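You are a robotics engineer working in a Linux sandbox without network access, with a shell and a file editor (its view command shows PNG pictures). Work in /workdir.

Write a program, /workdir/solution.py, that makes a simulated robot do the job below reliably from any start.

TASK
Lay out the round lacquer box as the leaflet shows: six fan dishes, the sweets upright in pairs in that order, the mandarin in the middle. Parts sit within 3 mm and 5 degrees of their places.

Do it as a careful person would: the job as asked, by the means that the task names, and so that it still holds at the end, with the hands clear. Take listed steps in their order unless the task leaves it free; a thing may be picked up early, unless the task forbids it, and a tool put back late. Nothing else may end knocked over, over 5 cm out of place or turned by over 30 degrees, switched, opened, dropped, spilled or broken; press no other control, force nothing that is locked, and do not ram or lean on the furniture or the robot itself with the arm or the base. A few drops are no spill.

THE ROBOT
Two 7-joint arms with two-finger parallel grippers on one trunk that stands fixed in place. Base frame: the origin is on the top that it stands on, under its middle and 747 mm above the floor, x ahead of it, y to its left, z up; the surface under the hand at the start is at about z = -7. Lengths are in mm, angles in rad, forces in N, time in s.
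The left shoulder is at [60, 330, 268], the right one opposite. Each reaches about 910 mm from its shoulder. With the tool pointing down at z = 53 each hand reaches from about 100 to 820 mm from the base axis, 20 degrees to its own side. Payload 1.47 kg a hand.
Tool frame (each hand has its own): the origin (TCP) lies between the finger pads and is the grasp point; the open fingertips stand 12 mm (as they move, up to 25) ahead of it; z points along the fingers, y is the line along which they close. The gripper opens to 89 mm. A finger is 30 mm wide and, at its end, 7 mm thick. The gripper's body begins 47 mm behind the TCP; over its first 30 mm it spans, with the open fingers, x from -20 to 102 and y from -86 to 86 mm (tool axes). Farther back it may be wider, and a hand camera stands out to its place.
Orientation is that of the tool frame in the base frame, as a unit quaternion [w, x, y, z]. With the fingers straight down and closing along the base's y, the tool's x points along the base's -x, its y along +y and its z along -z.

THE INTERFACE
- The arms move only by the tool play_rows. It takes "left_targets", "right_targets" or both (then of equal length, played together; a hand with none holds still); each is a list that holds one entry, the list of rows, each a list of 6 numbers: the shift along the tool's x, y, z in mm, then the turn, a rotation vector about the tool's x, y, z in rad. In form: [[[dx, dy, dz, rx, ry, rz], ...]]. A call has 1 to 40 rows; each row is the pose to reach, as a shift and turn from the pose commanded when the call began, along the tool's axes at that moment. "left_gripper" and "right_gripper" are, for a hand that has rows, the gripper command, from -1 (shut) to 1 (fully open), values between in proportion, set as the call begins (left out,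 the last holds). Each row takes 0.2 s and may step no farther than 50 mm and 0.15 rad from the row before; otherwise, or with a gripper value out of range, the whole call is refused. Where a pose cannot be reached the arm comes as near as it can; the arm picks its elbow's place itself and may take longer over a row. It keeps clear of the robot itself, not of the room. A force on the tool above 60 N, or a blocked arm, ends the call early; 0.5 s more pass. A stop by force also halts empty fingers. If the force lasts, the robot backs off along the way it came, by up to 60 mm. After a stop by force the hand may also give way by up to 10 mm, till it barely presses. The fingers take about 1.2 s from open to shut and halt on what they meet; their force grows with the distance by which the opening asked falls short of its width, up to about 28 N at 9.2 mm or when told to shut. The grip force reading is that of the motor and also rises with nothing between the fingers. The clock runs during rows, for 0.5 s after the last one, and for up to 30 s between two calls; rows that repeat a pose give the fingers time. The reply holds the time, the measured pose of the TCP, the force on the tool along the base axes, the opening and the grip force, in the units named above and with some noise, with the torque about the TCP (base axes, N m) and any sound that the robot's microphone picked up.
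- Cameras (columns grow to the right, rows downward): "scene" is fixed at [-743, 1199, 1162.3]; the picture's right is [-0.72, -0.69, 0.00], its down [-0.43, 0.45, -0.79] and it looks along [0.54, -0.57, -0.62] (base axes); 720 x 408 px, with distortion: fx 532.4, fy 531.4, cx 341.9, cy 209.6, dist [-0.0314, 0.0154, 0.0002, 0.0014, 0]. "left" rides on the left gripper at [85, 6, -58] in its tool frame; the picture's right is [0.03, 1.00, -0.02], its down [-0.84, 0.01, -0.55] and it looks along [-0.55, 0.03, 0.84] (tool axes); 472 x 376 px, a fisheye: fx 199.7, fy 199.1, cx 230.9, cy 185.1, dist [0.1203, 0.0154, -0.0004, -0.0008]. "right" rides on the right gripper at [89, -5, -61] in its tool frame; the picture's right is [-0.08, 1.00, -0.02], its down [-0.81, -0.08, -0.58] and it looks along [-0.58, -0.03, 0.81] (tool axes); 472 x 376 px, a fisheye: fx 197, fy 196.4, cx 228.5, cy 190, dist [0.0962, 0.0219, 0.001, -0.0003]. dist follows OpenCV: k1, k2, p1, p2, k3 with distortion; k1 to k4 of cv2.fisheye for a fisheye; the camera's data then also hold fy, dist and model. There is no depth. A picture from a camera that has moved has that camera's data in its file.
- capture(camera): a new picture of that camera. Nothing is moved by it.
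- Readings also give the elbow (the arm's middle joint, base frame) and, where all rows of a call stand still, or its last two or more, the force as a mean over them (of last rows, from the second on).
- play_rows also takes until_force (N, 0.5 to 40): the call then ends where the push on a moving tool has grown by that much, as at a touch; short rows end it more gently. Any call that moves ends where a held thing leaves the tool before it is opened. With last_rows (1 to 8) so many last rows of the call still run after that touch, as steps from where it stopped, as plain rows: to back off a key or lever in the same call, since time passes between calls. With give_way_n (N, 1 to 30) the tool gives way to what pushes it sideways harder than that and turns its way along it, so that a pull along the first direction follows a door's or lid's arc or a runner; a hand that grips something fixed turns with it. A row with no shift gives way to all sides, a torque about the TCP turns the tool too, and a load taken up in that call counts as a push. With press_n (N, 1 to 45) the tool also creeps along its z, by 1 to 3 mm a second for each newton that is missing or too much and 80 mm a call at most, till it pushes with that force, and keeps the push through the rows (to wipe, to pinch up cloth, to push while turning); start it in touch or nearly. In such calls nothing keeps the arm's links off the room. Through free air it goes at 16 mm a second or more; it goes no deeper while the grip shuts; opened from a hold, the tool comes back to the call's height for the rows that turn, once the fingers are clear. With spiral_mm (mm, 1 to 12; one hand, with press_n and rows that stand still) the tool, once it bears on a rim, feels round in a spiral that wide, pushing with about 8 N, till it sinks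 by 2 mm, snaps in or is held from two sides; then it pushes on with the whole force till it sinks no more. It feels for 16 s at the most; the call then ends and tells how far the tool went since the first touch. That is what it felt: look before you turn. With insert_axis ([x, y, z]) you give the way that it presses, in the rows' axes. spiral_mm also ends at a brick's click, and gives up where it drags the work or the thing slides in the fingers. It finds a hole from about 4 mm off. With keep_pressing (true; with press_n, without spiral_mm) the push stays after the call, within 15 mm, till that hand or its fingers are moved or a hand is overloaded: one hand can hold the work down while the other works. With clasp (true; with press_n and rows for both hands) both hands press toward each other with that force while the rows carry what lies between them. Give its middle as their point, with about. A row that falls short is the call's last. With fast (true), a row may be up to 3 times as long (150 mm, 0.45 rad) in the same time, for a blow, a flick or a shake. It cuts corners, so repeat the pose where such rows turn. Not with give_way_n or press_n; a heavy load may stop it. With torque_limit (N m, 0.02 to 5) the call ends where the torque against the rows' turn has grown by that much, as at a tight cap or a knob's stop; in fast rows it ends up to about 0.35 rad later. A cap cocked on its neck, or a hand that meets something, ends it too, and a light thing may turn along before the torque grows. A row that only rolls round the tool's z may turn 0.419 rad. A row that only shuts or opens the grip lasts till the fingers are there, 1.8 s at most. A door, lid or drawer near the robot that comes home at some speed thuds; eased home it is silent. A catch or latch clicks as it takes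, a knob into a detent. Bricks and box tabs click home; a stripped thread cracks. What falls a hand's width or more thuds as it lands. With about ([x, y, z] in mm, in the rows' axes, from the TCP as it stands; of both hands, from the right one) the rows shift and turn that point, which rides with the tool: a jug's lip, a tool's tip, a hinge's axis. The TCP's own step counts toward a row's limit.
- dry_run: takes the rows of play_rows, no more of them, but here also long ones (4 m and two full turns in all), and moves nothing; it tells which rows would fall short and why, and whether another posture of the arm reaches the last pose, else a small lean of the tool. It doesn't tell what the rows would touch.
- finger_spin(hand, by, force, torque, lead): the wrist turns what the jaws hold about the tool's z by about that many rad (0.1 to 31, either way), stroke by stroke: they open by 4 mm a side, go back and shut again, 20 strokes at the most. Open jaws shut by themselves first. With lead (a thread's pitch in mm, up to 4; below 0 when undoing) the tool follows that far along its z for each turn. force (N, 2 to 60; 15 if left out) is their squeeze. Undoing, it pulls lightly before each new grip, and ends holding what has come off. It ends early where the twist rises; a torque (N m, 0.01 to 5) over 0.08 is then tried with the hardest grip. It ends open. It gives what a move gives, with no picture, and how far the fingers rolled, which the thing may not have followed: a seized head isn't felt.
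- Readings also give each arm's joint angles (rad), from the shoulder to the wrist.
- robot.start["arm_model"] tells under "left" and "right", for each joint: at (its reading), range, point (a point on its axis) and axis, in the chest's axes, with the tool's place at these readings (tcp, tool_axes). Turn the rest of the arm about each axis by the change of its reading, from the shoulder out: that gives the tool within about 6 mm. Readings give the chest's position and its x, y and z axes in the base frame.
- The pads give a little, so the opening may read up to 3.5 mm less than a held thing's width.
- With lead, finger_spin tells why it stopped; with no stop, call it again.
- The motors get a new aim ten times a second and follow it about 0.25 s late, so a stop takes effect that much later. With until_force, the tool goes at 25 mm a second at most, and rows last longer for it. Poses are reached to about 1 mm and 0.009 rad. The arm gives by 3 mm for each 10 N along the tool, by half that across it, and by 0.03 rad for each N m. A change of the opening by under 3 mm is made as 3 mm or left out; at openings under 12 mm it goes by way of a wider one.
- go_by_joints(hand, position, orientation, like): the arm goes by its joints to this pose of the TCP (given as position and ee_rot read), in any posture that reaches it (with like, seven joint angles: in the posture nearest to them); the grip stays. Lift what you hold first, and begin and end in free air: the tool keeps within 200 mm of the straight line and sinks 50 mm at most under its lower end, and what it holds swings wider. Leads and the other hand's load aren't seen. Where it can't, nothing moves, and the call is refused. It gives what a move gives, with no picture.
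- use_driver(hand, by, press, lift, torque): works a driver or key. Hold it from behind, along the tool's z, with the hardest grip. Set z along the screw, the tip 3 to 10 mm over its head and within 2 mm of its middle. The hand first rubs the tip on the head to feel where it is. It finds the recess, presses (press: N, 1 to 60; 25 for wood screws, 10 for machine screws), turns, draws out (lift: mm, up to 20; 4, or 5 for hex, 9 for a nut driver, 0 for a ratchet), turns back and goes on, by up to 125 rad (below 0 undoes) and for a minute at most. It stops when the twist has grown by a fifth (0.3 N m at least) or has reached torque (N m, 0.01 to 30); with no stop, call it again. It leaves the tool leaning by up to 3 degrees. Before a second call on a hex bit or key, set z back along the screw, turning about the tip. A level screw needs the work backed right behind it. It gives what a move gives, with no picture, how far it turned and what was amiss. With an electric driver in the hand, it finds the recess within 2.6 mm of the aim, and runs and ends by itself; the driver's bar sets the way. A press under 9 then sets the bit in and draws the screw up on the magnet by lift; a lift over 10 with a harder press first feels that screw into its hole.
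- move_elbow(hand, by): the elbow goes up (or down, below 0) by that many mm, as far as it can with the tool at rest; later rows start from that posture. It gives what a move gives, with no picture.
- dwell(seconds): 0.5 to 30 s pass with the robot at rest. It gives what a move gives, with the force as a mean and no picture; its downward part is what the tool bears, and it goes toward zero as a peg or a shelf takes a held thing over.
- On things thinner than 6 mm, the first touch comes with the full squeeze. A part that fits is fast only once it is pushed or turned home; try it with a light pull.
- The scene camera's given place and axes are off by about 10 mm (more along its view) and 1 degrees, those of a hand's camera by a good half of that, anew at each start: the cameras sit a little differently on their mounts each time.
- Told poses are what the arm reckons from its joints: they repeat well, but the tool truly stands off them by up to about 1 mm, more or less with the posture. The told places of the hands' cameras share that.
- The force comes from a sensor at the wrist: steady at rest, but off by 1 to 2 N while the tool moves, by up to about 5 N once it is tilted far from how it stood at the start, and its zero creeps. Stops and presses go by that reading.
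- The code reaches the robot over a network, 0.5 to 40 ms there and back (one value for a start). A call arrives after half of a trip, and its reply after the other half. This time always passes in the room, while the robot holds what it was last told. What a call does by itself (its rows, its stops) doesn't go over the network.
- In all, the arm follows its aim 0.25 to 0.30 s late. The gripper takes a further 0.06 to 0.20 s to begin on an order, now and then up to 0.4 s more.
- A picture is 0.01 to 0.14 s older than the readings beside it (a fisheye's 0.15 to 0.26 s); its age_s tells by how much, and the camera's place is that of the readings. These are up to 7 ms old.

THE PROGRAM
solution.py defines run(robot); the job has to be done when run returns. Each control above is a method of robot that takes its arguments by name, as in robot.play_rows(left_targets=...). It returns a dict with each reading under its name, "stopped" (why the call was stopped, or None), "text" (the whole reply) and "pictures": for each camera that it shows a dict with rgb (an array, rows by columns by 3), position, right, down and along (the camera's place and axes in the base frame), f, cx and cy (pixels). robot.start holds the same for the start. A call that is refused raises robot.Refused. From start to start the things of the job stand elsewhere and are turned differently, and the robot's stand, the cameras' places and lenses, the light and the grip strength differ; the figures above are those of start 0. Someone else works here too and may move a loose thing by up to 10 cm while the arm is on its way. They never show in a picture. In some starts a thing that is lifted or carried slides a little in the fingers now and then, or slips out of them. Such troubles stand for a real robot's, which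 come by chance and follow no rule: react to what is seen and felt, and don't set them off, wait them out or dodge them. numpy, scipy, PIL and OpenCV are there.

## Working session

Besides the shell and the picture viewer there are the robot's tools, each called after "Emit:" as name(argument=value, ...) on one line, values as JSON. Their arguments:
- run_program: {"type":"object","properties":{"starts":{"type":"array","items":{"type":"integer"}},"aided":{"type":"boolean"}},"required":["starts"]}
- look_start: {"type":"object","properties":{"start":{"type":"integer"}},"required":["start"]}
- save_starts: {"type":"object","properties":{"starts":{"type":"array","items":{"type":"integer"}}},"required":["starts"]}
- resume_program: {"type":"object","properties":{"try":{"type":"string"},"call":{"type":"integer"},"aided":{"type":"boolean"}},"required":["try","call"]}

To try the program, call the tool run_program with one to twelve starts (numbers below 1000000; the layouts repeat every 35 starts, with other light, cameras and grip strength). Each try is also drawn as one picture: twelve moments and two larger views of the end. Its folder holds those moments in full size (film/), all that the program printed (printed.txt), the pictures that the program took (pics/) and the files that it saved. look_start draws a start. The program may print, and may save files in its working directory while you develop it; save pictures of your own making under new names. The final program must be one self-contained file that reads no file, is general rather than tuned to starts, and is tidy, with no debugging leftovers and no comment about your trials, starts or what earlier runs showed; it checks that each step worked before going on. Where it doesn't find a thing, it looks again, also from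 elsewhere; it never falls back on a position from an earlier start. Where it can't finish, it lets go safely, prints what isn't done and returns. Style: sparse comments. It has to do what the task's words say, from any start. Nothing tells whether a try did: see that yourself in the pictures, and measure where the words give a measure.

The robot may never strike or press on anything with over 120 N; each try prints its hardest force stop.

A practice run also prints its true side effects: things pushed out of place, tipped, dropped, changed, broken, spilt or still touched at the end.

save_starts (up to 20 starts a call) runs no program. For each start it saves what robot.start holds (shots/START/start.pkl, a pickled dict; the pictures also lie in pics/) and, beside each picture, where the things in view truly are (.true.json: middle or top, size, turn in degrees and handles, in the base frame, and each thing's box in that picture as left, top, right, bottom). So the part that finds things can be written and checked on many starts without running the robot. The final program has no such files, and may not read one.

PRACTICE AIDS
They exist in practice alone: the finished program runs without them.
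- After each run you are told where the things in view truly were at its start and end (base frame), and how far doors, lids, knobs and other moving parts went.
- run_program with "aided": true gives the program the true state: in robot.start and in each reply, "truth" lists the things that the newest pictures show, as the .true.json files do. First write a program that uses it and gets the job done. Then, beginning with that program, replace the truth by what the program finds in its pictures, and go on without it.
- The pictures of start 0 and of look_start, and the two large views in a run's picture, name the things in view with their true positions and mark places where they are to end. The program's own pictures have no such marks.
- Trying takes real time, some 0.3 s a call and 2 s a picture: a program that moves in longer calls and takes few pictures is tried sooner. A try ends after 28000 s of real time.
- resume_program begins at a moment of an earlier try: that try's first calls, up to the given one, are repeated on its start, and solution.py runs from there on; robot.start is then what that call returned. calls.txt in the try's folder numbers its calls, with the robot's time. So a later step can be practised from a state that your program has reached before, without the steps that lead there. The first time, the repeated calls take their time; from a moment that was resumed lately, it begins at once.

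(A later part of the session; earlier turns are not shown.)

```bash
cd /workdir && cat tmp/gp.py; python tmp/gp.py 052_start200 8; python tmp/gp.py 052_start216 8; python tmp/k5.py 052
```

```text
import sys
T=open(f'/workdir/runs/{sys.argv[1]}/notes.txt').read().split('\n'); n=0; cur=None
for l in T:
    w=l.split()
    if len(w)<2: continue
    if w[1] in('ROLL','PLAN') and w[2]=='manda':
        n+=1
        if n>int(sys.argv[2]): break
        print('\n'+w[0],w[1],w[3][0],end=' ')
    elif n and w[1]=='grip': print(f'{float(w[2]):.1f}>{float(w[3]):.1f}/{float(w[4]):.1f}',end=' ')
    elif n and w[1]=='PINCH': print('P',''.join(w[3:]),end=' ')
    elif n and w[1]=='PRINT': print('!',' '.join(w[4:9]),end=' ')
    elif n and w[1]=='CONFIRM': print('C',[x for x in w if x.startswith('lean')],end=' ')
print()

857/p112 PLAN r 50.1>50.3/1.3 49.6>49.1/2.1 P [2.1,2.2,2.3,2.4,2.0,2.1] 60.7>60.8/0.0 
895/p115 PLAN r 50.1>50.3/1.0 49.6>50.7/0.9 49.2>49.5/0.2 48.7>48.8/0.0 48.3>48.8/0.1 P [0.1,0.0,0.1,0.0,0.1,0.1] ! the mandarin is not squarely 59.7>59.7/0.1 C ['lean0'] 
978/p123 PLAN r 50.1>49.9/0.0 49.6>49.9/0.0 49.2>49.5/1.0 48.7>49.1/0.6 48.3>48.4/0.0 P [0.0,0.1,0.1,0.1,0.0,0.0] ! the mandarin is not squarely 59.7>59.7/0.0 C ['lean0'] 
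1064/p131 PLAN r 50.1>50.3/0.0 49.6>49.5/0.0 49.2>49.5/0.1 48.7>48.4/0.1 48.3>48.4/0.1 P [0.1,0.1,0.1,0.1,0.1,0.1] ! the mandarin is not squarely 59.7>59.7/0.1 C ['lean0'] 
1147/p139 PLAN r 50.1>50.3/0.0 49.6>49.5/0.1 49.2>49.5/0.0 48.7>48.4/0.1 48.3>48.4/0.0 P [0.0,0.1,0.0,0.1,0.1,0.0] ! the mandarin is not squarely 59.7>59.7/0.0 C ['lean0'] 
1230/p147 PLAN r 50.1>50.3/0.0 49.6>49.5/0.0 49.2>49.5/0.2 48.7>48.8/0.3 48.3>48.8/0.1 P [0.1,0.0,0.1,0.1,0.1,0.1] 60.7>60.8/0.0 C ['lean0'] 
1319/p157 PLAN r 50.1>49.5/0.1 49.6>49.5/0.1 49.2>49.5/0.0 48.7>48.8/0.1 48.3>48.8/0.1 P [0.1,0.1,0.1,0.2,0.0,0.1] ! the mandarin is not squarely 59.7>59.7/0.0 C ['lean0'] 
1404/p165 PLAN l 50.1>50.7/0.0 49.6>49.5/0.1 49.2>49.5/0.1 48.7>48.8/0.2 48.3>48.8/0.3 P [0.3,0.1,0.2,0.3,0.4,0.4] 60.7>60.8/0.1 C ['lean0'] 

941/p135 PLAN r 48.5>48.8/0.0 48.0>48.0/0.0 47.5>48.0/0.1 47.1>47.2/0.6 46.6>47.2/0.0 P [0.0,0.1,0.0,0.0,0.1,0.1] ! the mandarin is not squarely 58.0>58.0/0.2 C ['lean65'] C ['lean65'] C ['lean90'] 
1096/p169 PLAN r 48.5>49.2/0.6 48.0>48.5/0.0 47.5>47.5/0.6 47.1>47.5/0.7 46.6>47.2/0.4 P [0.4,0.9,0.1,1.2,0.1,0.2] 59.0>58.8/0.1 ! the mandarin has not arrived C ['lean116'] C ['lean65'] C ['lean116'] 
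1262/p206 PLAN r 48.5>48.8/0.1 48.0>47.5/0.1 47.5>47.5/0.1 47.1>46.8/0.0 46.6>46.8/0.0 P [0.0,0.1,0.0,0.0,0.1,0.0] ! the mandarin is not squarely 58.0>57.5/0.0 C ['lean0'] 
1347/p214 PLAN r 48.5>48.8/0.6 48.0>48.5/0.9 47.5>48.0/1.3 P [1.3,1.1,1.4,1.1,1.5,0.8] 59.0>59.5/0.1 
052_start200 ds%[-0.2 -0.4] max true 2.0 common(x,y,tang,rad) [-0.5  0.3 -0.3  0.4] resid 0.40
052_start210 ds%[ 0. -0. -0.] max true 2.2 common(x,y,tang,rad) [-0.7 -0.   0.   0.6] resid 0.55
052_start211 ds%[0.2 0. ] max true 1.5 common(x,y,tang,rad) [ 0.4 -0.1  0.4  0.4] resid 0.35
052_start212 ds%[-0.5 -0.7] max true 1.6 common(x,y,tang,rad) [-0.8 -0.1 -0.4  0.5] resid 0.35
052_start216 ds%[-0.2  0.3] max true 1.7 common(x,y,tang,rad) [ 0.  -0.1  0.7  0.2] resid 0.42
052_start217 ds%[ 0.4 -0.4] max true 1.9 common(x,y,tang,rad) [-0.4 -0.8  1.   0.7] resid 0.36
052_start218 ds%[-0.   0.6] max true 1.4 common(x,y,tang,rad) [ 0.2 -0.8  0.4  0.1] resid 0.42
052_start219 ds%[-0.2 -0.8] max true 1.6 common(x,y,tang,rad) [-0.1  0.1  0.3  0.7] resid 0.32
052_start220 ds%[-0.2  0.5] max true 1.9 common(x,y,tang,rad) [-0.4  0.2 -0.3  0.2] resid 0.37
052_start222 ds%[-0.3  0.1] max true 3.2 common(x,y,tang,rad) [-0.3 -0.3  1.   0.7] resid 0.32
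052_start229 ds%[-0.2 -0. ] max true 1.7 common(x,y,tang,rad) [-0.5 -0.3  0.5  0.6] resid 0.46
052_start244 ds%[0.3 0.1] max true 1.8 common(x,y,tang,rad) [ 0.1  0.2 -0.5  0.1] resid 0.39
true mean [-0.3 -0.1] sd [0.8 0.9] est-true sd [0.6 0.7]
sesam true [-0.4  0. ] est [0.4 0.3]; green true [-0.1  0.2] est [0.2 0.3]; cocoa true [-0.5 -0.3] est [-0.6 -0. ]; rose  true [-0.3 -0.5] est [ 0.1 -0.2]; almon true [-0.6 -0.1] est [-0.1  0.1]; 
```

```bash
cd /workdir && cat src/e_hand.py
```

```text
SHOULDER = np.array([60.0, 330.0, 268.0])
FULLY_OPEN = 88.7
HIGH = 330.0


def tool_axes(yaw, tilt):
    yaw, tilt = np.broadcast_arrays(yaw, tilt)
    out, c, s = unit(yaw), np.cos(tilt)[..., None], np.sin(tilt)[..., None]
    return np.stack([s * UP - c * out, np.cross(UP, out), -s * out - c * UP], -1)


def raised(poses, by):
    return poses + np.asarray(by, float)[..., None] * [0, 0, 1, 0, 0]


def at_height(poses, height):
    return raised(poses, height - poses[..., 2])


class Hand:
    """One arm. Rows count from the pose last commanded, so that pose is tracked as `aim`."""

    def __init__(self, robot, name):
        self.robot, self.name = robot, name
        self.side = 1 if name == "left" else -1
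        self.base = SHOULDER * [1, self.side, 0]
        self.table, self.wood, self.mount_error = -5.0, np.zeros(2), np.zeros(6)
        self.stalled = False
        self.read(robot.start)
        self.aim, self.aim_axes = self.position, self.axes
        position, axes = camera_place(robot.start["pictures"][name])
        self.mount = self.axes.T @ (position - self.position), self.axes.T @ axes
        self.rest = self.overhead(1.1, 400)

    def read(self, reply):
        self.position, self.force, self.joints, turn = (
            np.array(reply[f"{self.name}_{key}"], float) for key in ("position", "force", "joint angles", "ee_rot"))
        self.axes = Rotation.from_quat(np.roll(turn, -1)).as_matrix()
        self.opening, self.grip = reply[f"{self.name}_width"], reply[f"{self.name}_finger_force"]
        self.clamps = self.grip > 8 and self.opening > 1.5
        return reply["stopped"]

    @property
    def pose(self):
        wrist = np.pi + self.side * self.joints[6]
        roll = wrist + wrapped(bearing(self.aim_axes[:, 1]) - np.pi / 2 - bearing(self.aim - self.base) - wrist)
        return np.r_[self.aim - self.table * UP, roll, np.arctan2(self.aim_axes[2, 0], -self.aim_axes[2, 2])]

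    @property
    def contorted(self):
        return self.stalled or abs(self.joints[2]) > 1.4 or abs(self.joints[4]) > 1.5 or self.joints[5] < 0

    def yaw(self, poses):
        return bearing(poses[..., :3] - self.base) + poses[..., 3]

    def frame(self, poses):
        return tool_axes(self.yaw(poses), poses[..., 4])

    def carried(self, poses, points):
        """Where points of the tool frame are at each pose."""
        return poses[..., None, :3] + points @ np.swapaxes(self.frame(poses), -1, -2)

    def poses(self, places, yaws, tilt):
        rolls = (yaws - bearing(places - self.base)) % (2 * np.pi)
        return np.concatenate([places, np.stack(np.broadcast_arrays(rolls, tilt), -1)], -1)

    def to_polar(self, poses):
        offset = poses[..., :3] - self.base
        return np.concatenate([np.stack([span(offset), bearing(offset)], -1), poses[..., 2:]], -1)

    def from_polar(self, polar):
        return np.concatenate([(self.base + polar[..., :1] * unit(polar[..., 1]))[..., :2], polar[..., 2:]], -1)

    def overhead(self, outward, radius, tilt=0.25):
        return self.from_polar(np.array([radius, self.side * outward, HIGH, np.pi, tilt]))

    def trespass(self, points):
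        """How far points are behind the mast, or in the gap between it and the other arm."""
        return excess(np.minimum(30 - points[..., 0], 100 - self.side * points[..., 1]))

    def between(self, start, end, shares):
        """Poses on the way from start to end, which bends round the arm's base."""
        start, end = self.to_polar(start)[..., None, :], self.to_polar(end)[..., None, :]
        return self.from_polar(start + np.reshape(shares, (-1, 1)) * (end - start))

    def effort(self, start, end, step=45.0):
        """How many rows the way takes at full speed."""
        start, end = self.to_polar(start), self.to_polar(end)
        out, round_, up, roll, tilt = np.moveaxis(end - start, -1, 0)
        length = np.sqrt(out ** 2 + (round_ * np.maximum(start[..., 0], end[..., 0])) ** 2 + up ** 2)
        return np.maximum(length / step, np.hypot(round_ + roll, tilt) / 0.13)

    def strain(self, poses):
        """A cost that grows as the arm folds up, stretches out, runs out of roll or straightens its wrist."""
        ahead = self.frame(poses)[..., 2]
        flange = poses[..., :3] - 247 * ahead - self.base - SHOULDER * UP
        out, up = span(flange) - 76, flange[..., 2]
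        reach = np.hypot(out, up)
        forearm = np.arctan2(up, out) - np.arccos(np.minimum((reach ** 2 + 186 ** 2) / (702 * reach), 1)) - 0.22
        ahead = turned(ahead, -bearing(flange))
        bend = ahead[..., 0] * np.sin(forearm) - ahead[..., 2] * np.cos(forearm) + np.abs(ahead[..., 1]) / 2
        overruns = ((139 - out) / 20, (146 - reach) / 5, (reach - 600) / 20, self.trespass(poses) / 10,
                    (np.abs(poses[..., 3] - np.pi) - 2.85) / 0.07, (0.22 - bend) / 0.15)
        return sum(excess(overrun) ** 2 for overrun in overruns)

    def rows(self, poses):
        """Poses as rows, with turns that run on smoothly beyond half a circle."""
        shifts = (poses[:, :3] + self.table * UP - self.aim) @ self.aim_axes
        turns = np.r_[np.zeros((1, 3)), Rotation.from_matrix(self.aim_axes.T @ self.frame(poses)).as_rotvec()]
        for before, turn in zip(turns, turns[1:]):
            turn += 2 * np.pi * normalised(turn) * round((before - turn) @ normalised(turn) / (2 * np.pi))
        return np.c_[shifts, turns[1:]]

    def targets(self, rows):
        return {f"{self.name}_targets": [rows.tolist()]}

    def out_of_reach(self, path):
        """The first pose on a path that the arm would not reach, or None."""
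        legs = [(a, b, self.effort(a, b)) for a, b in zip([self.pose] + path, path) if self.effort(a, b) > 0.01]
        stride = max(3.0, sum(effort for _, _, effort in legs) / (40 - len(legs)))
        poses = [self.between(a, b, np.linspace(0, 1, int(effort / stride) + 2)[1:]) for a, b, effort in legs]
        poses = np.concatenate(poses or [[self.pose]])
        rows = self.rows(poses)
        within_a_turn = np.logical_and.accumulate(np.linalg.norm(rows[:, 3:], axis=1) < 5.4)
        short = re.search(r"fall short: row (\d+)", self.robot.dry_run(**self.targets(rows[within_a_turn]))["text"])
        return poses[int(short[1]) - 1] if short else None

    def move(self, goal, step=45.0, **guard):
        """Ease over to a pose. Returns why the arm did not get there, or None."""
        effort = self.effort(self.pose, goal, step)
        if effort > 22:
            return self.move(self.between(self.pose, goal, 0.5)[0], step, **guard) or self.move(goal, step, **guard)
        rows = np.arange(int(effort) + 3) + 0.5
        speeds = np.minimum(2, np.minimum(rows, rows[::-1]))
        poses = self.between(self.pose, goal, np.r_[np.cumsum(speeds) / speeds.sum(), 1])
        reply = self.robot.play_rows(**self.targets(self.rows(poses)), **guard)
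        stopped = self.read(reply)
        self.aim, self.aim_axes = goal[:3] + self.table * UP, self.frame(goal)
        miss, twist = self.position - self.aim, Rotation.from_matrix(self.aim_axes.T @ self.axes).as_rotvec()
        if not stopped and np.linalg.norm(np.r_[miss, 100 * twist]) > (2.5 if "out of reach" in reply["text"] else 12):
            stopped, self.stalled = "the arm fell short", True
        trust = 1.0 if stopped else 0.4 if step <= 15 else 0.15
        self.aim, self.aim_axes = self.aim + trust * miss, self.aim_axes @ Rotation.from_rotvec(trust * twist).as_matrix()
        return stopped

    def follow(self, path, step=45.0):
        for start, goal in zip([self.pose] + path, path):
            stopped = self.effort(start, goal, 15.0) > 0.02 and self.move(goal, step)
            if stopped and "left the tool" in stopped and self.opening > 15 and self.feels_load():
                stopped = self.move(goal, step)
            if stopped:
                raise Trouble(stopped)

    def lower(self, goal, step, force=3.0):
        """Feel the way straight down to a pose. Returns how far above it the hand was stopped twice."""
        touch = np.inf
        while self.move(goal, step, until_force=force):
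            self.aim, self.aim_axes = np.r_[goal[:2], self.position[2]], self.frame(goal)
            if touch - self.position[2] < 1:
                break
            touch = self.position[2]
        return self.position[2] - self.table - goal[2]

    def wait(self, **order):
        return self.read(self.robot.play_rows(**self.targets(np.zeros((2, 6))), **order))

    def open_to(self, opening):
        self.wait(**{f"{self.name}_gripper": float(np.clip(2 * opening / FULLY_OPEN - 1, -1, 1))})

    def settle_at(self, opening):
        """Set the jaws and wait till they are at rest: they bounce on soft things."""
        self.open_to(opening)
        for _ in range(5):
            before = self.opening
            if not self.wait() and abs(self.opening - before) < 0.5:
                break

    def loads(self):
        """Several readings of the grip force, as a soft thing does not show in every one."""
        for _ in range(5):
            yield self.grip
            self.wait()

    def feels_load(self):
        return any(load >= 0.25 for load in self.loads())

    def pinch(self, opening, hold):
        """Close on a soft thing bit by bit till it is felt, as a firm or fast grip dents it. Returns the opening asked."""
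        for tight, enough in zip(opening - 0.45 * np.arange(5), hold * np.array([1, 0.8, 0.6, 0.6, 0.6])):
            self.open_to(tight + 3.8)
            self.settle_at(tight)
            if np.mean(list(self.loads())) > enough:
                break
        return tight

    def straighten(self):
        """Bring the elbow back over the line from the shoulder to the hand."""
        pose, self.stalled = self.to_polar(self.pose), False
        like = [-self.side * pose[1], -0.4, 0.0, 2.2, 0.0, 1.2, self.side * (pose[3] - np.pi)]
        turn = np.roll(Rotation.from_matrix(self.aim_axes).as_quat(), 1)
        self.read(self.robot.go_by_joints(hand=self.name, position=self.aim.tolist(), orientation=turn.tolist(),
                                          like=np.array(like).tolist()))

    def look(self):
        return View(self.robot.capture(camera=self.name)["pictures"][self.name], self)
```

```bash
cd /workdir && sed -n 1,330p src/h_job.py
```

```text
FINAL_SLACK, KNOCKED = 1.6, 6.0
SURVEY_STANDS = ((0.1, 400), (-0.85, 400), (-1.1, 240), (1.5, 240), (1.1, 400), (0.85, 400, 0.55))


class Job:
    def __init__(self, robot):
        self.robot = robot
        self.troubles = Trouble, robot.Refused
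        self.hands = [Hand(robot, "right"), Hand(robot, "left")]
        self.scene = Scene()
        self.planner = Planner(self.scene, self.hands)
        self.hand = self.hands[0]
        self.holding = None
        self.hints, self.box_lost = {}, False

    def use(self, hand):
        """Only one hand works at a time; the other waits out of the way."""
        if self.hand.stalled:
            self.straighten()
        if hand is not self.hand:
            self.go(self.hand.rest)
        self.hand = hand
        if hand.contorted:
            self.straighten()

    def straighten(self):
        """Bring the hand into the open, by a detour if the arm is hemmed in, and set the elbow right."""
        hand, planner, goal = self.hand, self.planner, self.hand.overhead(-0.5, 360)
        if self.scene.room and hand.out_of_reach(planner.approach(hand, goal)) is not None:
            poses, costs = planner.stands(hand, np.array([at_height(hand.pose, height) for height in (90, 200)]))
            for via in poses[np.argsort(costs)[:30]]:
                if hand.out_of_reach(planner.approach(hand, via) + planner.route(hand, via, goal, hand.opening, 90)) is None:
                    self.go(via)
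                    break
        self.go(goal)
        with suppress(self.robot.Refused):
            hand.straighten()

    def go(self, goal):
        self.hand.follow(self.planner.approach(self.hand, goal))

    def open_to(self, opening):
        """The jaws do not move by less than 3 mm, so small changes go by way of a wider opening."""
        change = opening - self.hand.opening
        if 0.8 < change < 3 and opening < FULLY_OPEN:
            self.hand.settle_at(opening + 5)
        if not -1.5 < change < 0.8:
            self.hand.open_to(opening)

    # Looking

    def look_from(self, poses, costs, opening=FULLY_OPEN):
        """A picture from the cheapest of these poses that the hand reaches."""
        hand, refused = self.hand, []
        for _ in range(10):
            pose = poses[np.argmin(costs + self.planner.misgiving(hand, poses, refused, 3.0))]
            if hand.out_of_reach(self.planner.approach(hand, pose) + [raised(pose, 15)]) is None:
                self.go(pose)
                self.open_to(opening)
                return hand.look()
            refused.append((hand, pose, 4.0))
        raise Trouble("no viewpoint is in reach")

    def inspect(self, at, height, turn=0.0):
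        """Two pictures from over a place, with the wrist rolled in between."""
        options = {hand: self.planner.viewpoints(hand, at, height, turn) for hand in self.hands}
        self.use(min(options, key=lambda hand: np.sort(options[hand][1])[:6].mean() + 0.5 * (hand is not self.hand)))
        poses, costs = options[self.hand]
        return [self.look_from(poses, costs + weight * np.abs(np.abs(poses[:, 3] - self.hand.pose[3]) - apart))
                for apart, weight in ((0.0, 0.1), (2.0, 2.0))]

    def survey(self, turn):
        """Pictures of the whole table from high up."""
        views = []
        for hand in self.hands:
            self.use(hand)
            self.go(hand.rest)
            self.open_to(FULLY_OPEN)
            for outward, *stand in SURVEY_STANDS:
                hand.follow([hand.overhead(outward + turn, *stand)])
                views.append(hand.look())
        return views

    def calibrate(self, hand):
        """Find how the hand's camera sits by looking at the box all round, and the table's height by touch."""
        self.use(hand)
        box = self.scene.box
        views = [self.look_from(*self.planner.stands(hand, np.array([[*box.at[:2], *stand]])))
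                 for stand in ((180, 2.8, 0.25), (100, 0.8, 0), (100, 2.3, 0), (100, 3.9, 0), (100, 5.5, 0), (170, 4.6, 0.3))]
        for scale in (1.0, 1.06, 0.94):
            at = find_box(views, scale)
            error, box, _ = fit_mount(views, np.zeros(6), Box(box.at if at is None else at, -np.pi / 2, scale), 6, (18, 12, 8, 4))
            box, _ = best_fit(seek_box(views, box, box_lines(box), range(-28, 29, 4)))
            error, box, share = fit_mount(views, error, box, 6, (3, 2))
            if share > 0.7:
                break
        else:
            raise Trouble("the box could not be measured")
        hand.table = self.feel_table(box)
        hand.mount_error, box, _ = fit_mount(views, error, replace(box, at=box.at * [1, 1, 0]), 0.02, (6, 3, 2, 2))
        self.scene.box = replace(box, yaw=wrapped(box.yaw + np.pi / 2, SIXTH) - np.pi / 2)
        self.open_to(FULLY_OPEN)
        if not self.scene.track_box([hand.look()]):
            raise Trouble("the box has been moved")

    def feel_table(self, box):
        """The table's height in the base frame, from a light touch on the floor of the box."""
        hand, opening = self.hand, 16.0
        reach = BOX_FLOOR * box.scale + tip_ahead(opening)
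        places = [box.place(key) for key in PLACES["mandarin"] + PLACES["dish"]]
        poses = np.array([[*place.at + tip_ahead(opening) * UP, np.pi, 0] for place in places])
        for touch in poses[np.argsort(self.planner.risk(hand, poses, opening) + (np.arange(7) > 0))]:
            if hand.out_of_reach(self.planner.approach(hand, raised(touch, 70)) + [raised(touch, -10)]) is None:
                break
        else:
            return self.hands[0].table
        self.go(raised(touch, 70))
        self.open_to(opening)
        hand.follow([raised(touch, 30)])
        felt = hand.lower(raised(touch, 12), 3.0) < 2 and hand.lower(raised(touch, -14), 0.6) > 1.5
        table = hand.position[2] - reach
        hand.follow([raised(touch, 70)])
        if not felt:
            raise Trouble("the box was not felt where it was seen")
        return table

    def prepare(self, attempt):
        scene, views = self.scene, self.survey(0.07 * attempt)
        at = find_box(views)
        if at is None:
            raise Trouble("the box was not found")
        scene.box, scene.tray, scene.things = Box(at, -np.pi / 2, 1.0), None, []
        for hand in self.hands:
            hand.wood = wood_chroma([view for view in views if view.hand is hand], scene.box)
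        scene.tray = find_tray(views, scene.box)
        scene.room = Room(views, scene.covered)
        self.hands.sort(key=lambda hand: span(at - hand.base))
        for hand in self.hands:
            self.calibrate(hand)
        for view in views:
            view.correct(view.hand.mount_error)
        self.map_table(views if span(scene.box.at - at) < 15 else self.survey(0.0))
        scene.first_yaw, scene.first_room = scene.box.yaw, scene.room
        views = self.inspect(scene.tray.at, 240)
        scene.tray = fit_tray(views, scene.tray)
        scene.detect(views, SWEETS, scene.tray.at, 170)

    def find_box(self, turn=0.0):
        views = self.inspect(self.scene.box.at, 210, turn)
        if not self.scene.locate_box(views):
            raise Trouble("the box was lost from sight")
        self.box_lost = False
        return views

    def map_table(self, views):
        """Find the tray, the parts that stand on the table and the room around them."""
        scene = self.scene
        tray = find_tray(views, scene.box) or scene.tray
        if tray is None:
            raise Trouble("the tray was not found")
        if scene.first_room is None or span(tray.at - scene.tray.at) > 15:
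            scene.tray = tray
        for kind in ("dish", "mandarin"):
            scene.detect(views, [kind], scene.box.at, 650)
        for dish in scene.loose("dish"):
            if dish.belief < 0.8:
                scene.detect(self.inspect(dish.at, 270), ["dish"], dish.at, 30)
        scene.things = [thing for thing in scene.things if thing.kind != "dish" or thing.belief > 0.66]
        for fruit in scene.loose("mandarin"):
            if not scene.track(best_views(views, fruit.at), fruit) and not scene.track(self.inspect(fruit.at, 220), fruit):
                scene.things.remove(fruit)
        scene.room = Room(views, scene.covered)

    def examine(self, guess, eye):
        """Look from above and from all round at what may be a missing part."""
        self.use(min(self.hands, key=lambda hand: stretch(hand, guess.at) + 0.5 * (hand is not self.hand)))
        hand, planner = self.hand, self.planner
        poses, costs = planner.viewpoints(hand, guess.at, 175, 0.0)
        views = [self.look_from(poses, costs + hand.effort(poses, hand.pose) / 8)]
        height = self.scene.floor(guess.at) + (62 if guess.kind in SWEETS else 100)
        for roll in sorted((0.8, 2.35, 3.9, 5.5), reverse=hand.pose[3] > np.pi):
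            views.append(self.look_from(*planner.stands(hand, np.array([[*guess.at[:2], height, roll, 0.0]]))))
        self.scene.confirm(views, guess, eye)

    def recognise(self, views, kind, around, reach, hints=()):
        """Check the known parts around a place, then examine what else is there. True if one of this kind was found."""
        scene, kinds = self.scene, [kind]
        for thing in scene.parts(around, None, min(reach, 110)):
            if not scene.track(views, thing) and not self.measure(thing, self.hand.pose, FULLY_OPEN):
                scene.things.remove(thing)
                kinds, hints = kinds + [thing.kind], (*hints, thing.at)
        scene.unsettle()
        missing = len(scene.unseen([kind]))
        for sought in dict.fromkeys(kinds):
            tried = []
            for guess in scene.guesses(views, sought, around, reach, hints):
                if scene.unseen([sought]) and len(tried) < 3 and all(span(guess.at - at) > 15 for at in tried):
                    tried.append(guess.at)
                    self.examine(guess, best_views(views, guess.at)[0].position)
        return len(scene.unseen([kind])) < missing

    def search(self, kind, attempt):
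        """Look for a part where it may have got to, then in the box, on the tray and over the whole table."""
        scene, hints, searched = self.scene, self.hints.pop(kind, ()), []
        for at in (*hints, scene.tray.at, scene.box.at):
            at = scene.box.at if scene.in_box(at) else at
            if all(span(at - other) > 40 for other in searched):
                searched.append(at)
                views = self.find_box(attempt) if scene.in_box(at) else self.inspect(at, 220 + 5 * (attempt % 5), attempt)
                if self.recognise(views, kind, at, 170, hints):
                    return
        views = self.survey(0.07 * (attempt % 4))
        self.map_table(views)
        if scene.unseen([kind]) and self.recognise(views, kind, scene.box.at, 700):
            scene.room = Room(views, scene.covered)

    def lose(self, thing, *places):
        """Forget a part, so that it is looked for and examined at these places."""
        self.scene.things.remove(thing)
        self.hints[thing.kind] = places

    def follow_box(self, views, held=()):
        if not self.scene.track_box(views, held):
            self.box_lost = True
            raise Trouble("the box is not where it was")

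    def measure(self, thing, near, opening):
        """Measure a part and its neighbours from straight above, with the hand near a pose. False if it is gone."""
        scene, hand, views = self.scene, self.hand, []
        poses, costs = self.planner.viewpoints(hand, thing.at, 175, hand.yaw(near))
        for wish in (hand.effort(poses, near) / 8, 2 * np.abs(np.abs(poses[:, 3] - near[3]) - 1.6)):
            views.append(self.look_from(poses, costs + wish, opening))
            if scene.in_box(thing.at):
                self.follow_box(views, [thing])
            for other in sorted(scene.parts(thing.at, thing, 65), key=lambda other: other.kind != "dish"):
                scene.track(views, other)
            if scene.track(views, thing):
                return True
        return False

    # Moving things

    def choose(self, moves):
        """The cheapest of the moves that the arm can make."""
        planner, refused = self.planner, []
        for _ in range(min(len(moves), 16)):
            move = min(moves, key=lambda m: m.cost + np.sum(planner.misgiving(m.hand, np.array([m.pick, m.put]), refused)))
            moves.remove(move)
            self.use(move.hand)
            short = move.hand.out_of_reach(planner.whole_way(move))
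            if short is None:
                planner.failed += refused
                return move
            refused.append((move.hand, move.end_near(short), 4.0))
        planner.failed, planner.cramp_limit = planner.failed + refused if refused else [], CRAMPED
        self.straighten()
        raise Trouble("no grasp is in reach")

    def close_in(self, thing, near, opening):
        if not self.measure(thing, near, opening):
            self.lose(thing, thing.at)
            raise Trouble(f"the {thing.kind} is not where it was")

    def reach_down(self, move, pose, opening):
        """Bring the fingers down beside a part."""
        self.go(raised(pose, 35))
        self.open_to(opening)
        self.scene.unsettle()
        if self.hand.lower(pose, 2.0) > (3.5 if move.is_push else 2.5):
            self.lose(move.thing, move.thing.at)
            raise Trouble(f"the fingers met something beside the {move.thing.kind}")

    def take(self, move):
        """Look at the part and grip it. False if the move has to be planned anew."""
        hand, thing, grasp, was = move.hand, move.thing, move.grasp, replace(move.thing)
        self.close_in(thing, move.pick, move.opening)
        yaw = hand.yaw(move.pick) + thing.yaw - was.yaw
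        (pick,), (opening,), (cost,) = self.planner.picks(hand, thing, grasp, np.array([yaw]))
        if span(thing.at - was.at) > 8 or abs(pick[3] - move.pick[3]) > 0.2 or cost > move.cost + 2:
            return False
        self.reach_down(move, pick, opening)
        grasp = move.rolled or grasp
        if thing.kind == "dish":
            hand.settle_at(grasp.tight)
        else:
            tight = hand.pinch(grasp.tight, thing.shape.hold)
            grasp = replace(grasp, tight=tight, loose=max(grasp.loose, tight + 3.1))
        aside = turned(pick[:3] + hand.table * UP - hand.position, -yaw) * [1, 0, 1]
        self.holding = replace(move, pick=pick, grasp=replace(grasp, offset=grasp.offset + aside))
        is_felt = thing.kind in SWEETS or (hand.clamps if thing.kind == "dish" else hand.feels_load())
        if not (is_felt and -7 < hand.opening - grasp.width < 3):
            raise Trouble(f"the {thing.kind} is not squarely in the fingers")
        return True

    def carry(self, move):
        """Bring the part over its target. Returns the move as it now has to end."""
        planner, hand, thing, grasp, target = self.planner, move.hand, move.thing, move.grasp, move.target
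        hand.follow(planner.carry_route(hand, thing, grasp, hand.pose, move.put), 30.0)
        if target.place is not None:
            self.follow_box([hand.look()], [grasp.held(thing, hand.pose[:3], hand.yaw(hand.pose))])
            target = self.scene.target(target.place)
        puts, costs = planner.puts(hand, thing, grasp, target)
        put = puts[np.argmin(costs + 10 * (puts[:, 3] - move.put[3]) ** 2)]
        hand.follow([at_height(put, hand.pose[2])], 15.0)
        return replace(move, target=target, put=put)

    def seat(self, move, asides, slack):
        """Lower a part till it bears, trying a little aside where it or a finger catches on an edge."""
        hand = self.hand
        above = hand.lower(raised(move.put, 16), 3.0) + 16
        for aside in [[0, 0]] + asides if above < 24 else []:
            goal = move.put + np.r_[turned(np.r_[aside, 0], move.target.yaw), 0, 0]
            if any(aside):
                hand.follow([raised(hand.pose, 3), raised(goal, above + 3)], 5.0)
            above = hand.lower(raised(goal, -2), 1.2) - 2
            if move.thing.kind == "dish" and not hand.clamps:
                raise Trouble("the dish has slipped out")
            if above < slack:
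                return
        raise Trouble(f"the {move.thing.kind} does not go into its place")

    def release_in_dish(self, grasp, scale):
        """Open far enough to free a sweet, but not so far that the dish hangs on the backs of the fingers."""
        hand, room = self.hand, (DISH_OUTER - DISH_INNER - 2 * DISH_WALL) * scale - 2 * PLATE_THICK - 1.1
        for _ in range(3):
            hand.settle_at(grasp.loose)
            if grasp.width < hand.opening < room:
                return
```

```bash
cd /workdir && sed -n 330,560p src/h_job.py
```

```text
                return
            hand.settle_at(min(grasp.tight, hand.opening - 3))
        hand.settle_at(grasp.loose)

    def set_down(self, move):
        """Lower the part and let it go. False if it may have slipped out before that."""
        hand, thing, grasp, place = move.hand, move.thing, move.grasp, move.target.place
        if not place:
            self.seat(move, [], 24 if thing.tipped else 10)
        elif thing.kind == "dish":
            self.seat(move, [[0, 1.3], [0, -1.3], [1.2, 0], [-1.2, 0]], 3.5)
        else:
            self.seat(move, [[-0.9, -0.9 * place[1]], [0.9, -0.9 * place[1]]], 4.5)
        if thing.kind in SWEETS:
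            hand.move(at_height(hand.pose, hand.position[2] - hand.table + 1.3), 2.0)
        was_held = hand.feels_load()
        if place and thing.kind in SWEETS:
            self.release_in_dish(grasp, thing.scale)
        else:
            hand.settle_at(grasp.loose + 1)
        self.holding, left = None, grasp.held(thing, hand.pose[:3], hand.yaw(hand.pose))
        thing.at, thing.yaw, thing.place = np.r_[left.at[:2], move.target.at[2]], left.yaw, place
        self.withdraw()
        return was_held

    def withdraw(self):
        hand, pose = self.hand, self.hand.pose
        hand.move(raised(pose, 14), 4.0)
        hand.follow([raised(pose, HOVER)])

    def transfer(self, move):
        thing = move.thing
        if self.take(move):
            origin, was_astray = thing.at, self.scene.astray(thing)
            was_held = self.set_down(self.carry(self.holding))
            if not was_astray and not self.measure(thing, self.hand.pose, self.hand.opening):
                self.lose(thing, origin, thing.at)
                raise Trouble(f"the {thing.kind} has not arrived")
            if was_astray and not was_held:
                self.lose(thing, origin, thing.at)
            elif was_astray or not was_held:
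                self.lose(thing, thing.at, origin)

    def push(self, move):
        hand, sweet, was = move.hand, move.thing, move.thing.at
        self.close_in(sweet, move.pick, move.opening)
        target = self.scene.target(sweet.place) if sweet.place else move.target
        start, end, rest = self.planner.push_poses(hand, sweet, move.grasp, target, hand.yaw(move.pick))
        if span(sweet.at - was) < 3 and rest < span(sweet.at - target.at) - 0.2:
            self.reach_down(move, start, move.opening)
            if hand.move(end, 1.2):
                hand.move(end, 1.2)
            hand.move(raised(hand.between(end, start, 1.5 / span(end - start))[0], 12), 4.0)
            hand.follow([raised(end, HOVER)])
            sweet.at = move.grasp.held(sweet, end[:3], hand.yaw(end)).at
            if sweet.tipped:
                self.lose(sweet, sweet.at)
            else:
                self.close_in(sweet, move.pick, move.opening)

    def turn_box(self, move):
        """Turn the box on the spot by one of its dishes, and ease that dish back to the middle of its play."""
        scene, hand, dish, turn = self.scene, move.hand, move.thing, move.target.yaw - move.thing.yaw
        if not self.take(move):
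            return
        grasp, self.holding, self.box_lost = self.holding.grasp, None, True
        try:
            for pose in self.planner.arc(hand, dish, grasp, turn)[1:]:
                stopped = hand.move(pose, 15.0)
                scene.move_box(replace(scene.box, yaw=scene.box.yaw + wrapped(hand.yaw(hand.pose) + grasp.turn - dish.yaw)))
                if stopped or not hand.clamps:
                    raise Trouble("the box does not turn with its dish")
            self.follow_box([hand.look()], [dish])
            hand.move(at_height(grasp.poses(hand, dish.at, dish.yaw - grasp.turn), hand.pose[2]), 2.0)
        finally:
            hand.settle_at(grasp.loose + 1)
        self.withdraw()
        self.find_box()
        self.close_in(dish, self.hand.pose, FULLY_OPEN)

    def miss(self, key):
        """How far the part at a place is off, in mm; a dish's turn counts 3 mm to 5 degrees."""
        thing, target = self.scene.placed(key), self.scene.target(key)
        turn = np.degrees(abs(wrapped(thing.yaw - target.yaw))) if thing.kind == "dish" else 0
        return max(span(thing.at - target.at), 0.6 * turn)

    def let_go(self):
        """Put whatever may be held back where it came from, or else down, and draw the hand up."""
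        hand, move, self.holding = self.hand, self.holding, None
        if move:
            places = move.thing.at, hand.pose[:3]
            self.lose(move.thing, *(places if hand.feels_load() else places[::-1]))
            if hand.clamps or move.thing.kind != "dish":
                with suppress(*self.troubles):
                    if span(hand.pose - move.pick) > 3:
                        hand.follow(self.planner.carry_route(hand, move.thing, move.grasp, hand.pose, move.pick), 30.0)
                hand.lower(at_height(hand.pose, move.pick[2]), 1.5)
            hand.settle_at(max(move.grasp.loose, hand.opening + 3))
        above = hand.to_polar(at_height(hand.pose, max(hand.pose[2], 90)))
        for outward in (0, 15, 40, 80, -40):
            if not hand.move(hand.from_polar(above + [outward, 0, 0, 0, 0]), 15.0):
                break

    def wrong(self, kind, slack):
        """The places that need work. Each correction of a part makes the next one less worth while."""
        tolerance = max(slack, 2.2 if kind == "dish" else 1.6 if kind == "mandarin" else 1.2)
        return [key for key in PLACES[kind] if not self.scene.placed(key)
                or self.miss(key) > tolerance + 0.35 * self.scene.placed(key).corrections]

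    def needed_turn(self, kind, keys):
        """Places right beside an arm's column are turned away from it.

        Before the mandarin the box goes back the way it came, as the dishes creep in their play while it turns.
        """
        scene, planner = self.scene, self.planner
        if scene.placed(()):
            return 0.0
        if kind == "mandarin":
            back = np.clip(scene.first_yaw - scene.box.yaw, -2.6, 2.6)
            return back if abs(back) > 0.2 else 0.0
        if planner.cramp(scene.target(keys[0]).at) < planner.cramp_limit:
            return 0.0
        return planner.handy_turn(keys[:1] + [key for key in sum(PLACES.values(), []) if not scene.placed(key)])

    def make(self, moves):
        """Make the best of some moves; one that fails is less likely to be chosen again."""
        move = self.choose(moves)
        try:
            (self.transfer if not move.is_push else self.turn_box if move.thing.kind == "dish" else self.push)(move)
        except self.troubles:
            self.planner.failed.append((move.hand, move.end_near(move.hand.pose), 3.0))
            raise
        return move

    def rescue(self, thing):
        moves = self.planner.rescues(thing)
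        if moves:
            move = self.make(moves)
            self.planner.failed.append((move.hand, move.pick, 1.5))
        else:
            self.lose(thing, thing.at)

    def advance(self, kind, keys, attempt):
        """One move towards having parts of this kind at these places."""
        scene, planner = self.scene, self.planner
        askew = next((scene.placed(key) for key in keys if scene.placed(key)), None)
        if not askew and not scene.loose(kind):
            return self.search(kind, attempt)
        keys = [askew.place] if askew else [key for key in keys if planner.cramp(scene.target(key).at) < planner.cramp_limit] or keys
        turn, targets = self.needed_turn(kind, keys), [scene.target(key) for key in keys]
        moves = turn and (planner.box_turns(turn) or planner.box_turns(turn / 2))
        if askew and not moves:
            askew.corrections += 1
            moves = kind in SWEETS and planner.pushes(askew, targets[0])
            if not moves and kind in SWEETS and self.miss(askew.place) < 2.7:
                return self.measure(askew, self.hand.pose, self.hand.opening)
        return self.make(moves or planner.plan([askew] if askew else scene.loose(kind), targets))

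    def step(self, kind, slack, attempt):
        """See to whatever has been lost, has fallen or has been knocked aside, or else go on with this kind."""
        scene, kinds = self.scene, list(PLACES)
        self.hints = {lost: places for lost, places in self.hints.items() if scene.unseen([lost])}
        strays = [thing for thing in scene.things if scene.astray(thing)]
        knocked = [earlier for earlier in kinds[:kinds.index(kind)] if self.wrong(earlier, KNOCKED)]
        if self.box_lost:
            self.find_box(attempt)
        elif self.hints:
            self.search(next(iter(self.hints)), attempt)
        elif strays:
            self.rescue(max(strays, key=lambda thing: thing.at[2]))
        elif knocked:
            self.advance(knocked[0], self.wrong(knocked[0], KNOCKED), attempt)
        else:
            self.advance(kind, self.wrong(kind, slack), attempt)

    def succeeds(self, action, *arguments):
        try:
            action(*arguments)
            return True
        except self.troubles as trouble:
            print(f"Trying again: {trouble}")
            self.let_go()
            return False

    def fill(self, kind, slack=0.0):
        """Work until all places of this kind hold their part."""
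        for attempt in range(30 + 3 * len(PLACES[kind])):
            if self.wrong(kind, slack):
                self.succeeds(self.step, kind, slack, attempt)
        if not all(map(self.scene.placed, PLACES[kind])):
            raise Trouble(f"a {kind} could not be placed")

    def review(self):
        """Look closely at every part in the box. True if all are in their places."""
        scene = self.scene
        self.succeeds(self.find_box)
        for thing in sorted(scene.things, key=lambda thing: bearing(thing.at - scene.box.at)):
            thing.corrections = 0
            if thing.kind != "dish" and not self.box_lost:
                self.succeeds(self.close_in, thing, self.hand.pose, FULLY_OPEN)
        return not self.box_lost and not any(self.wrong(kind, FINAL_SLACK) for kind in PLACES)

    def lay_out(self):
        for hand in self.hands:
            hand.follow([at_height(hand.pose, HIGH), hand.rest])
        if not any(self.succeeds(self.prepare, attempt) for attempt in range(5)):
            raise Trouble("the set was not found")
        for kind in PLACES:
            self.fill(kind)
        for _ in range(3):
            if self.review():
                break
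            for kind in PLACES:
                self.fill(kind, FINAL_SLACK)


def run(robot):
    job = Job(robot)
    try:
        job.lay_out()
    except job.troubles as trouble:
        print(f"Giving up: {trouble}")
    with suppress(*job.troubles):
        job.let_go()
        job.go(job.hand.rest)
    for kind, keys in PLACES.items():
        wrong = [key for key in keys if not job.scene.placed(key) or job.miss(key) > 3]
        if wrong:
            print(f"Not done: {kind}, {len(wrong)} of {len(keys)} not in place")
```

```bash
cd /workdir && W=170 ./nt 052_start200 850 990; cat runs/052_start200/printed.txt | tail -15
```

```text
855/p112 box True 0.92 E[0.2 -0.5 -0.5] -0.1deg
855/p112 track dish True 1.00 E[0.2 -0.6 0.3] 0.2deg
855/p112 track taro True 1.00 1.64 0.70 
855/p112 track almon True 0.93 2.02 0.28 
855/p112 track taro True 1.00 1.51 0.69 
855/p112 MISS taro (5, -1) True [0.4 0.1] 
857/p112 PLAN manda right 0.38 [227.2 -501.7 39.2 2.4 0.] () [338.2 -68.5 46.6 0.3 0.] [0. 0. -39.2] 65.69
861/p113 track manda True 1.00 0.08 1.62 
863/p113 lower -0.96 [-0.3 -0.6 0.4] None
866/p113 grip 50.09 50.30 1.30
874/p113 grip 49.64 49.10 2.10
879/p113 PINCH 0.45 [2.1, 2.2, 2.3, 2.4, 2.0, 2.1]
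880/p113 STOP stop5 the held thing left the tool; the commanded pose is now the measured one [-0.3 -0.6 -0.2]
883/p114 box True 0.60 E[0.1 -1. -0.] 0.3deg
884/p114 held None
885/p114 lower -0.19 [-0.4 -0.6 0.1] None
887/p114 lower 2.11 [-0.4 -0.7 0.8] stop4
889/p114 grip 60.69 60.80 0.00
894/p115 box True 1.00 E[0.3 -0.7 0.2] 0.2deg
894/p115 track manda True 0.94 0.17 1.77 
894/p115 MISS manda () True [2.8 0.1] 
895/p115 PLAN manda right 0.27 [341. -68.6 47.5 0.8 0.] () [338.3 -68.7 47.5 0.8 0.] [0. 0. -39.2] 65.69
899/p116 box True 1.00 E[0.4 -0.5 0.2] 0.3deg
899/p116 track manda True 1.00 0.16 1.79 
899/p116 MISS manda () True [2.8 0.1] 
901/p116 lower 0.69 [-0.3 -0.6 0.4] None
904/p116 grip 50.09 50.30 1.00
912/p116 grip 49.64 50.70 0.90
920/p116 grip 49.19 49.50 0.20
928/p116 grip 48.74 48.80 0.00
936/p116 grip 48.29 48.80 0.10
941/p116 PINCH 1.80 [0.1, 0.0, 0.1, 0.0, 0.1, 0.1]
946/p116 PRINT Trying again: the mandarin is not squarely in the fingers
952/p116 lower -0.61 [-0.1 -0.7 0.2] None
954/p116 grip 59.69 59.70 0.10
962/p118 box True 0.92 E[0.2 -0.4 0.8] 0.3deg
962/p118 track dish True 0.99 E[-0.4 0.2 1.6] 0.6deg
962/p118 track dish True 0.99 E[-0.8 0.4 1.6] 0.1deg
962/p118 track dish True 0.82 E[-0.9 -0.8 1.6] -0.1deg
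962/p118 track dish True 0.93 E[0.5 0.2 1.6] 1.0deg
962/p118 track dish True 0.96 E[-0.7 0.1 1.6] 0.4deg
962/p118 track dish True 0.95 E[0.6 -0.7 1.6] 0.7deg
962/p118 track cocoa True 0.98 0.82 0.88 E[-0.9 -0.1 1.5]
962/p118 track cocoa True 0.98 0.81 0.93 E[-0.4 0. 1.5]
962/p118 track taro True 0.93 1.11 0.63 
962/p118 track sesam True 0.80 0.64 0.44 E[0.2 -0.2 1.5]
962/p118 track taro True 0.90 0.97 0.62 
962/p118 track sesam True 0.89 0.75 0.43 E[-0.5 -0.8 1.5]
962/p118 track green True 0.81 1.46 0.31 E[0.7 0.6 1.5]
962/p118 track green True 0.88 0.61 0.38 E[-0.1 -1. 1.5]
962/p118 track rose True 0.99 0.82 0.27 E[-0.5 0.8 1.5]
962/p118 track rose True 0.99 0.78 0.32 E[-1.4 0.2 1.5]
962/p118 track almon True 0.85 2.30 0.18 E[-0.5 -0.2 1.5]
962/p118 track almon True 0.74 1.95 0.17 
962/p118 GUESS manda [338.4 -68.5 0.5] ['[342.4 -68.3 7.8]0.68', '[342.4 -68.3 7.8]0.68', '[342.4 -68.3 7.8]0.68']
977/p123 CONFIRM manda True [341.9 -68.3 7.8] () lean0 s0.55 1.84 true None
978/p123 PLAN manda right 0.27 [341.9 -68.3 47. 5.5 0.] () [338.2 -68.4 48.1 5.5 0.] [0. 0. -39.2] 65.69
982/p124 box True 0.99 E[0.3 -0.9 -0.1] 0.3deg
982/p124 track manda True 0.78 1.38 1.55 
982/p124 MISS manda () True [4.5 0.5] 
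984/p124 lower -0.17 [-0.3 -0.6 0.3] None
988/p124 grip 50.09 49.90 0.00
the mandarin is not squarely in the fingers
the mandarin is not squarely in the fingers
the mandarin is not squarely in the fingers
the mandarin is not squarely in the fingers
the mandarin is not squarely in the fingers
the mandarin is not squarely in the fingers
d 0.7/1.5 0.2/0.8 1.1/0.6 0.6/0.8 1.1/1.5 1.1/1.2 s 0.4/0.9 0.1/0.6 g 0.3/1.3 0.2/0.6 c 0.3/1.0 1.0/1.2 r 1.1/1.7 0.1/0.6 a 0.8/0.9 1.0 t 0.4 0.5 m 1.5
calls 2091 pics 255 real 2656 s, robot 2493 s
```

```bash
cd /workdir && for r in runs/052_* runs/046_* runs/045_*; do echo -n "$r"; python tmp/gp.py $(basename $r) 3 2>/dev/null | cut -c1-200; done
```

```text
runs/052_start200
857/p112 PLAN r 50.1>50.3/1.3 49.6>49.1/2.1 P [2.1,2.2,2.3,2.4,2.0,2.1] 60.7>60.8/0.0 
895/p115 PLAN r 50.1>50.3/1.0 49.6>50.7/0.9 49.2>49.5/0.2 48.7>48.8/0.0 48.3>48.8/0.1 P [0.1,0.0,0.1,0.0,0.1,0.1] ! the mandarin is not squarely 59.7>59.7/0.1 C ['lean0'] 
978/p123 PLAN r 50.1>49.9/0.0 49.6>49.9/0.0 49.2>49.5/1.0 48.7>49.1/0.6 48.3>48.4/0.0 P [0.0,0.1,0.1,0.1,0.0,0.0] ! the mandarin is not squarely 59.7>59.7/0.0 C ['lean0'] 
runs/052_start210
951/p131 PLAN r 54.7>57.0/3.2 P [3.2,3.4,3.4,3.3,3.8,3.3] 65.3>65.6/0.0 
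984/p134 PLAN l 54.7>56.3/5.1 P [5.1,4.6,4.6,4.6,5.0,4.9] ! stopped in row 5 (left 64.3>64.0/0.1 C ['lean0'] 
runs/052_start211
880/p112 PLAN r 54.7>56.7/2.8 P [2.8,3.1,3.4,3.5,3.0,3.2] ! stopped in row 5 (right 64.3>64.4/0.1 C ['lean0'] 
935/p120 PLAN r 54.7>56.0/2.4 P [2.4,2.5,3.1,3.1,3.4,2.9] ! stopped in row 8 (right 64.3>64.4/0.1 C ['lean93'] 
991/p128 ROLL r 54.3>55.6/1.9 P [1.9,2.2,1.8,1.9,1.6,1.9] 65.3>65.5/0.0 C ['lean87'] 
runs/052_start212
849/p112 PLAN r 47.8>48.3/1.1 47.3>48.3/1.9 P [1.9,1.8,1.8,2.5,2.0,2.3] 58.4>58.4/0.1 
runs/052_start216
941/p135 PLAN r 48.5>48.8/0.0 48.0>48.0/0.0 47.5>48.0/0.1 47.1>47.2/0.6 46.6>47.2/0.0 P [0.0,0.1,0.0,0.0,0.1,0.1] ! the mandarin is not squarely 58.0>58.0/0.2 C ['lean65'] C ['lean65'] C ['lean90'] 
1096/p169 PLAN r 48.5>49.2/0.6 48.0>48.5/0.0 47.5>47.5/0.6 47.1>47.5/0.7 46.6>47.2/0.4 P [0.4,0.9,0.1,1.2,0.1,0.2] 59.0>58.8/0.1 ! the mandarin has not arrived C ['lean116'] C ['lean65'] C ['lean116']
1262/p206 PLAN r 48.5>48.8/0.1 48.0>47.5/0.1 47.5>47.5/0.1 47.1>46.8/0.0 46.6>46.8/0.0 P [0.0,0.1,0.0,0.0,0.1,0.0] ! the mandarin is not squarely 58.0>57.5/0.0 C ['lean0'] 
runs/052_start217
1253/p219 PLAN r 50.1>50.3/0.8 49.6>50.0/1.7 P [1.7,1.5,1.4,1.3,1.6,1.7] 60.7>61.2/0.2 
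runs/052_start218
1165/p168 PLAN r 52.2>53.2/0.5 51.7>52.8/1.6 51.3>52.8/1.4 P [1.4,1.8,1.9,1.8,2.1,1.5] ! stopped in row 5 (right 61.8>61.6/0.1 C ['lean180'] C ['lean180'] C ['lean65'] 
1316/p204 PLAN r 52.2>53.2/0.3 51.7>52.8/1.3 51.3>52.8/1.8 P [1.8,2.2,2.3,2.3,2.0,2.1] 62.8>62.4/0.1 
runs/052_start219
913/p121 PLAN r 47.5>49.6/4.2 P [4.2,4.5,4.0,3.9,3.4,4.0] 58.1>58.5/0.1 
942/p124 PLAN r 47.5>49.1/3.5 P [3.5,3.7,3.6,3.4,3.4,3.6] 58.1>58.0/0.1 
runs/052_start220
884/p117 PLAN r 54.5>55.6/1.3 54.1>55.6/2.1 P [2.1,2.0,3.0,2.8,1.9,2.5] 65.2>65.2/0.1 
runs/052_start222
847/p114 PLAN r 51.9>52.4/0.6 51.5>52.1/0.6 51.0>51.5/1.1 P [1.1,1.2,1.4,1.3,1.3,1.1] 62.5>62.3/0.0 
runs/052_start229
929/p120 PLAN r 48.5>49.6/1.9 48.1>49.6/2.3 P [2.3,2.3,3.2,3.0,2.1,3.1] 59.1>59.2/0.0 
runs/052_start244
1023/p138 PLAN r 53.9>55.1/2.7 P [2.7,2.4,2.9,2.4,3.1,3.0] 64.5>64.7/0.1 
runs/046_start1003
1048/p135 PLAN r 48.7>50.4/3.6 ! stopped in row 11 (right 60.7>60.5/0.1 C ['lean0'] 
1105/p143 PLAN r 48.7>50.7/4.5 ! stopped in row 7 (right 60.7>60.8/0.0 C ['lean0'] C ['lean0'] 
1213/p168 PLAN r 48.7>50.7/5.6 61.7>61.9/0.1 
runs/046_start1006
1018/p135 PLAN r 46.6>49.3/9.2 59.6>59.5/0.1 
1041/p138 PLAN r 46.6>49.3/8.3 59.6>59.5/0.1 
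runs/046_start171
802/p105 PLAN r 50.0>51.6/3.4 63.0>63.3/0.0 
runs/046_start173
957/p123 PLAN r 50.5>52.8/5.6 63.5>64.0/0.0 
runs/046_start176
939/p133 PLAN r 52.2>54.4/6.0 65.2>65.3/0.1 
runs/046_start182
875/p114 PLAN r 47.6>51.2/8.2 60.6>60.5/0.1 
runs/046_start184
883/p118 PLAN r 45.3>48.1/6.9 ! stopped in row 8 (right 57.3>57.6/0.1 C ['lean0'] C ['lean0'] C ['lean0'] 
998/p150 PLAN r 45.3>48.1/7.5 58.3>58.3/0.2 
1020/p153 PLAN r 45.3>47.7/5.0 58.3>58.0/0.1 
runs/046_start198
930/p123 PLAN r 49.1>51.3/6.7 62.1>61.5/0.0 
955/p126 PLAN r 49.1>51.3/7.6 62.1>62.9/0.1 
runs/046_start200
952/p130 PLAN r 47.8>48.0/0.5 60.8>60.8/0.0 
975/p133 PLAN r 47.8>48.4/0.9 60.8>61.2/0.1 
runs/046_start201
868/p108 PLAN r 46.7>50.0/9.7 59.7>60.0/0.0 
891/p111 PLAN r 46.7>50.0/9.1 59.7>60.0/0.1 
runs/046_start205
runs/046_start208
877/p116 PLAN r 50.4>53.6/11.4 63.4>64.0/0.0 
runs/045_start1000runs/045_start1001runs/045_start1002runs/045_start1003runs/045_start1004runs/045_start1005runs/045_start1006runs/045_start1007runs/045_start1008runs/045_start1009runs/045_start1010runs/045_start1011
```

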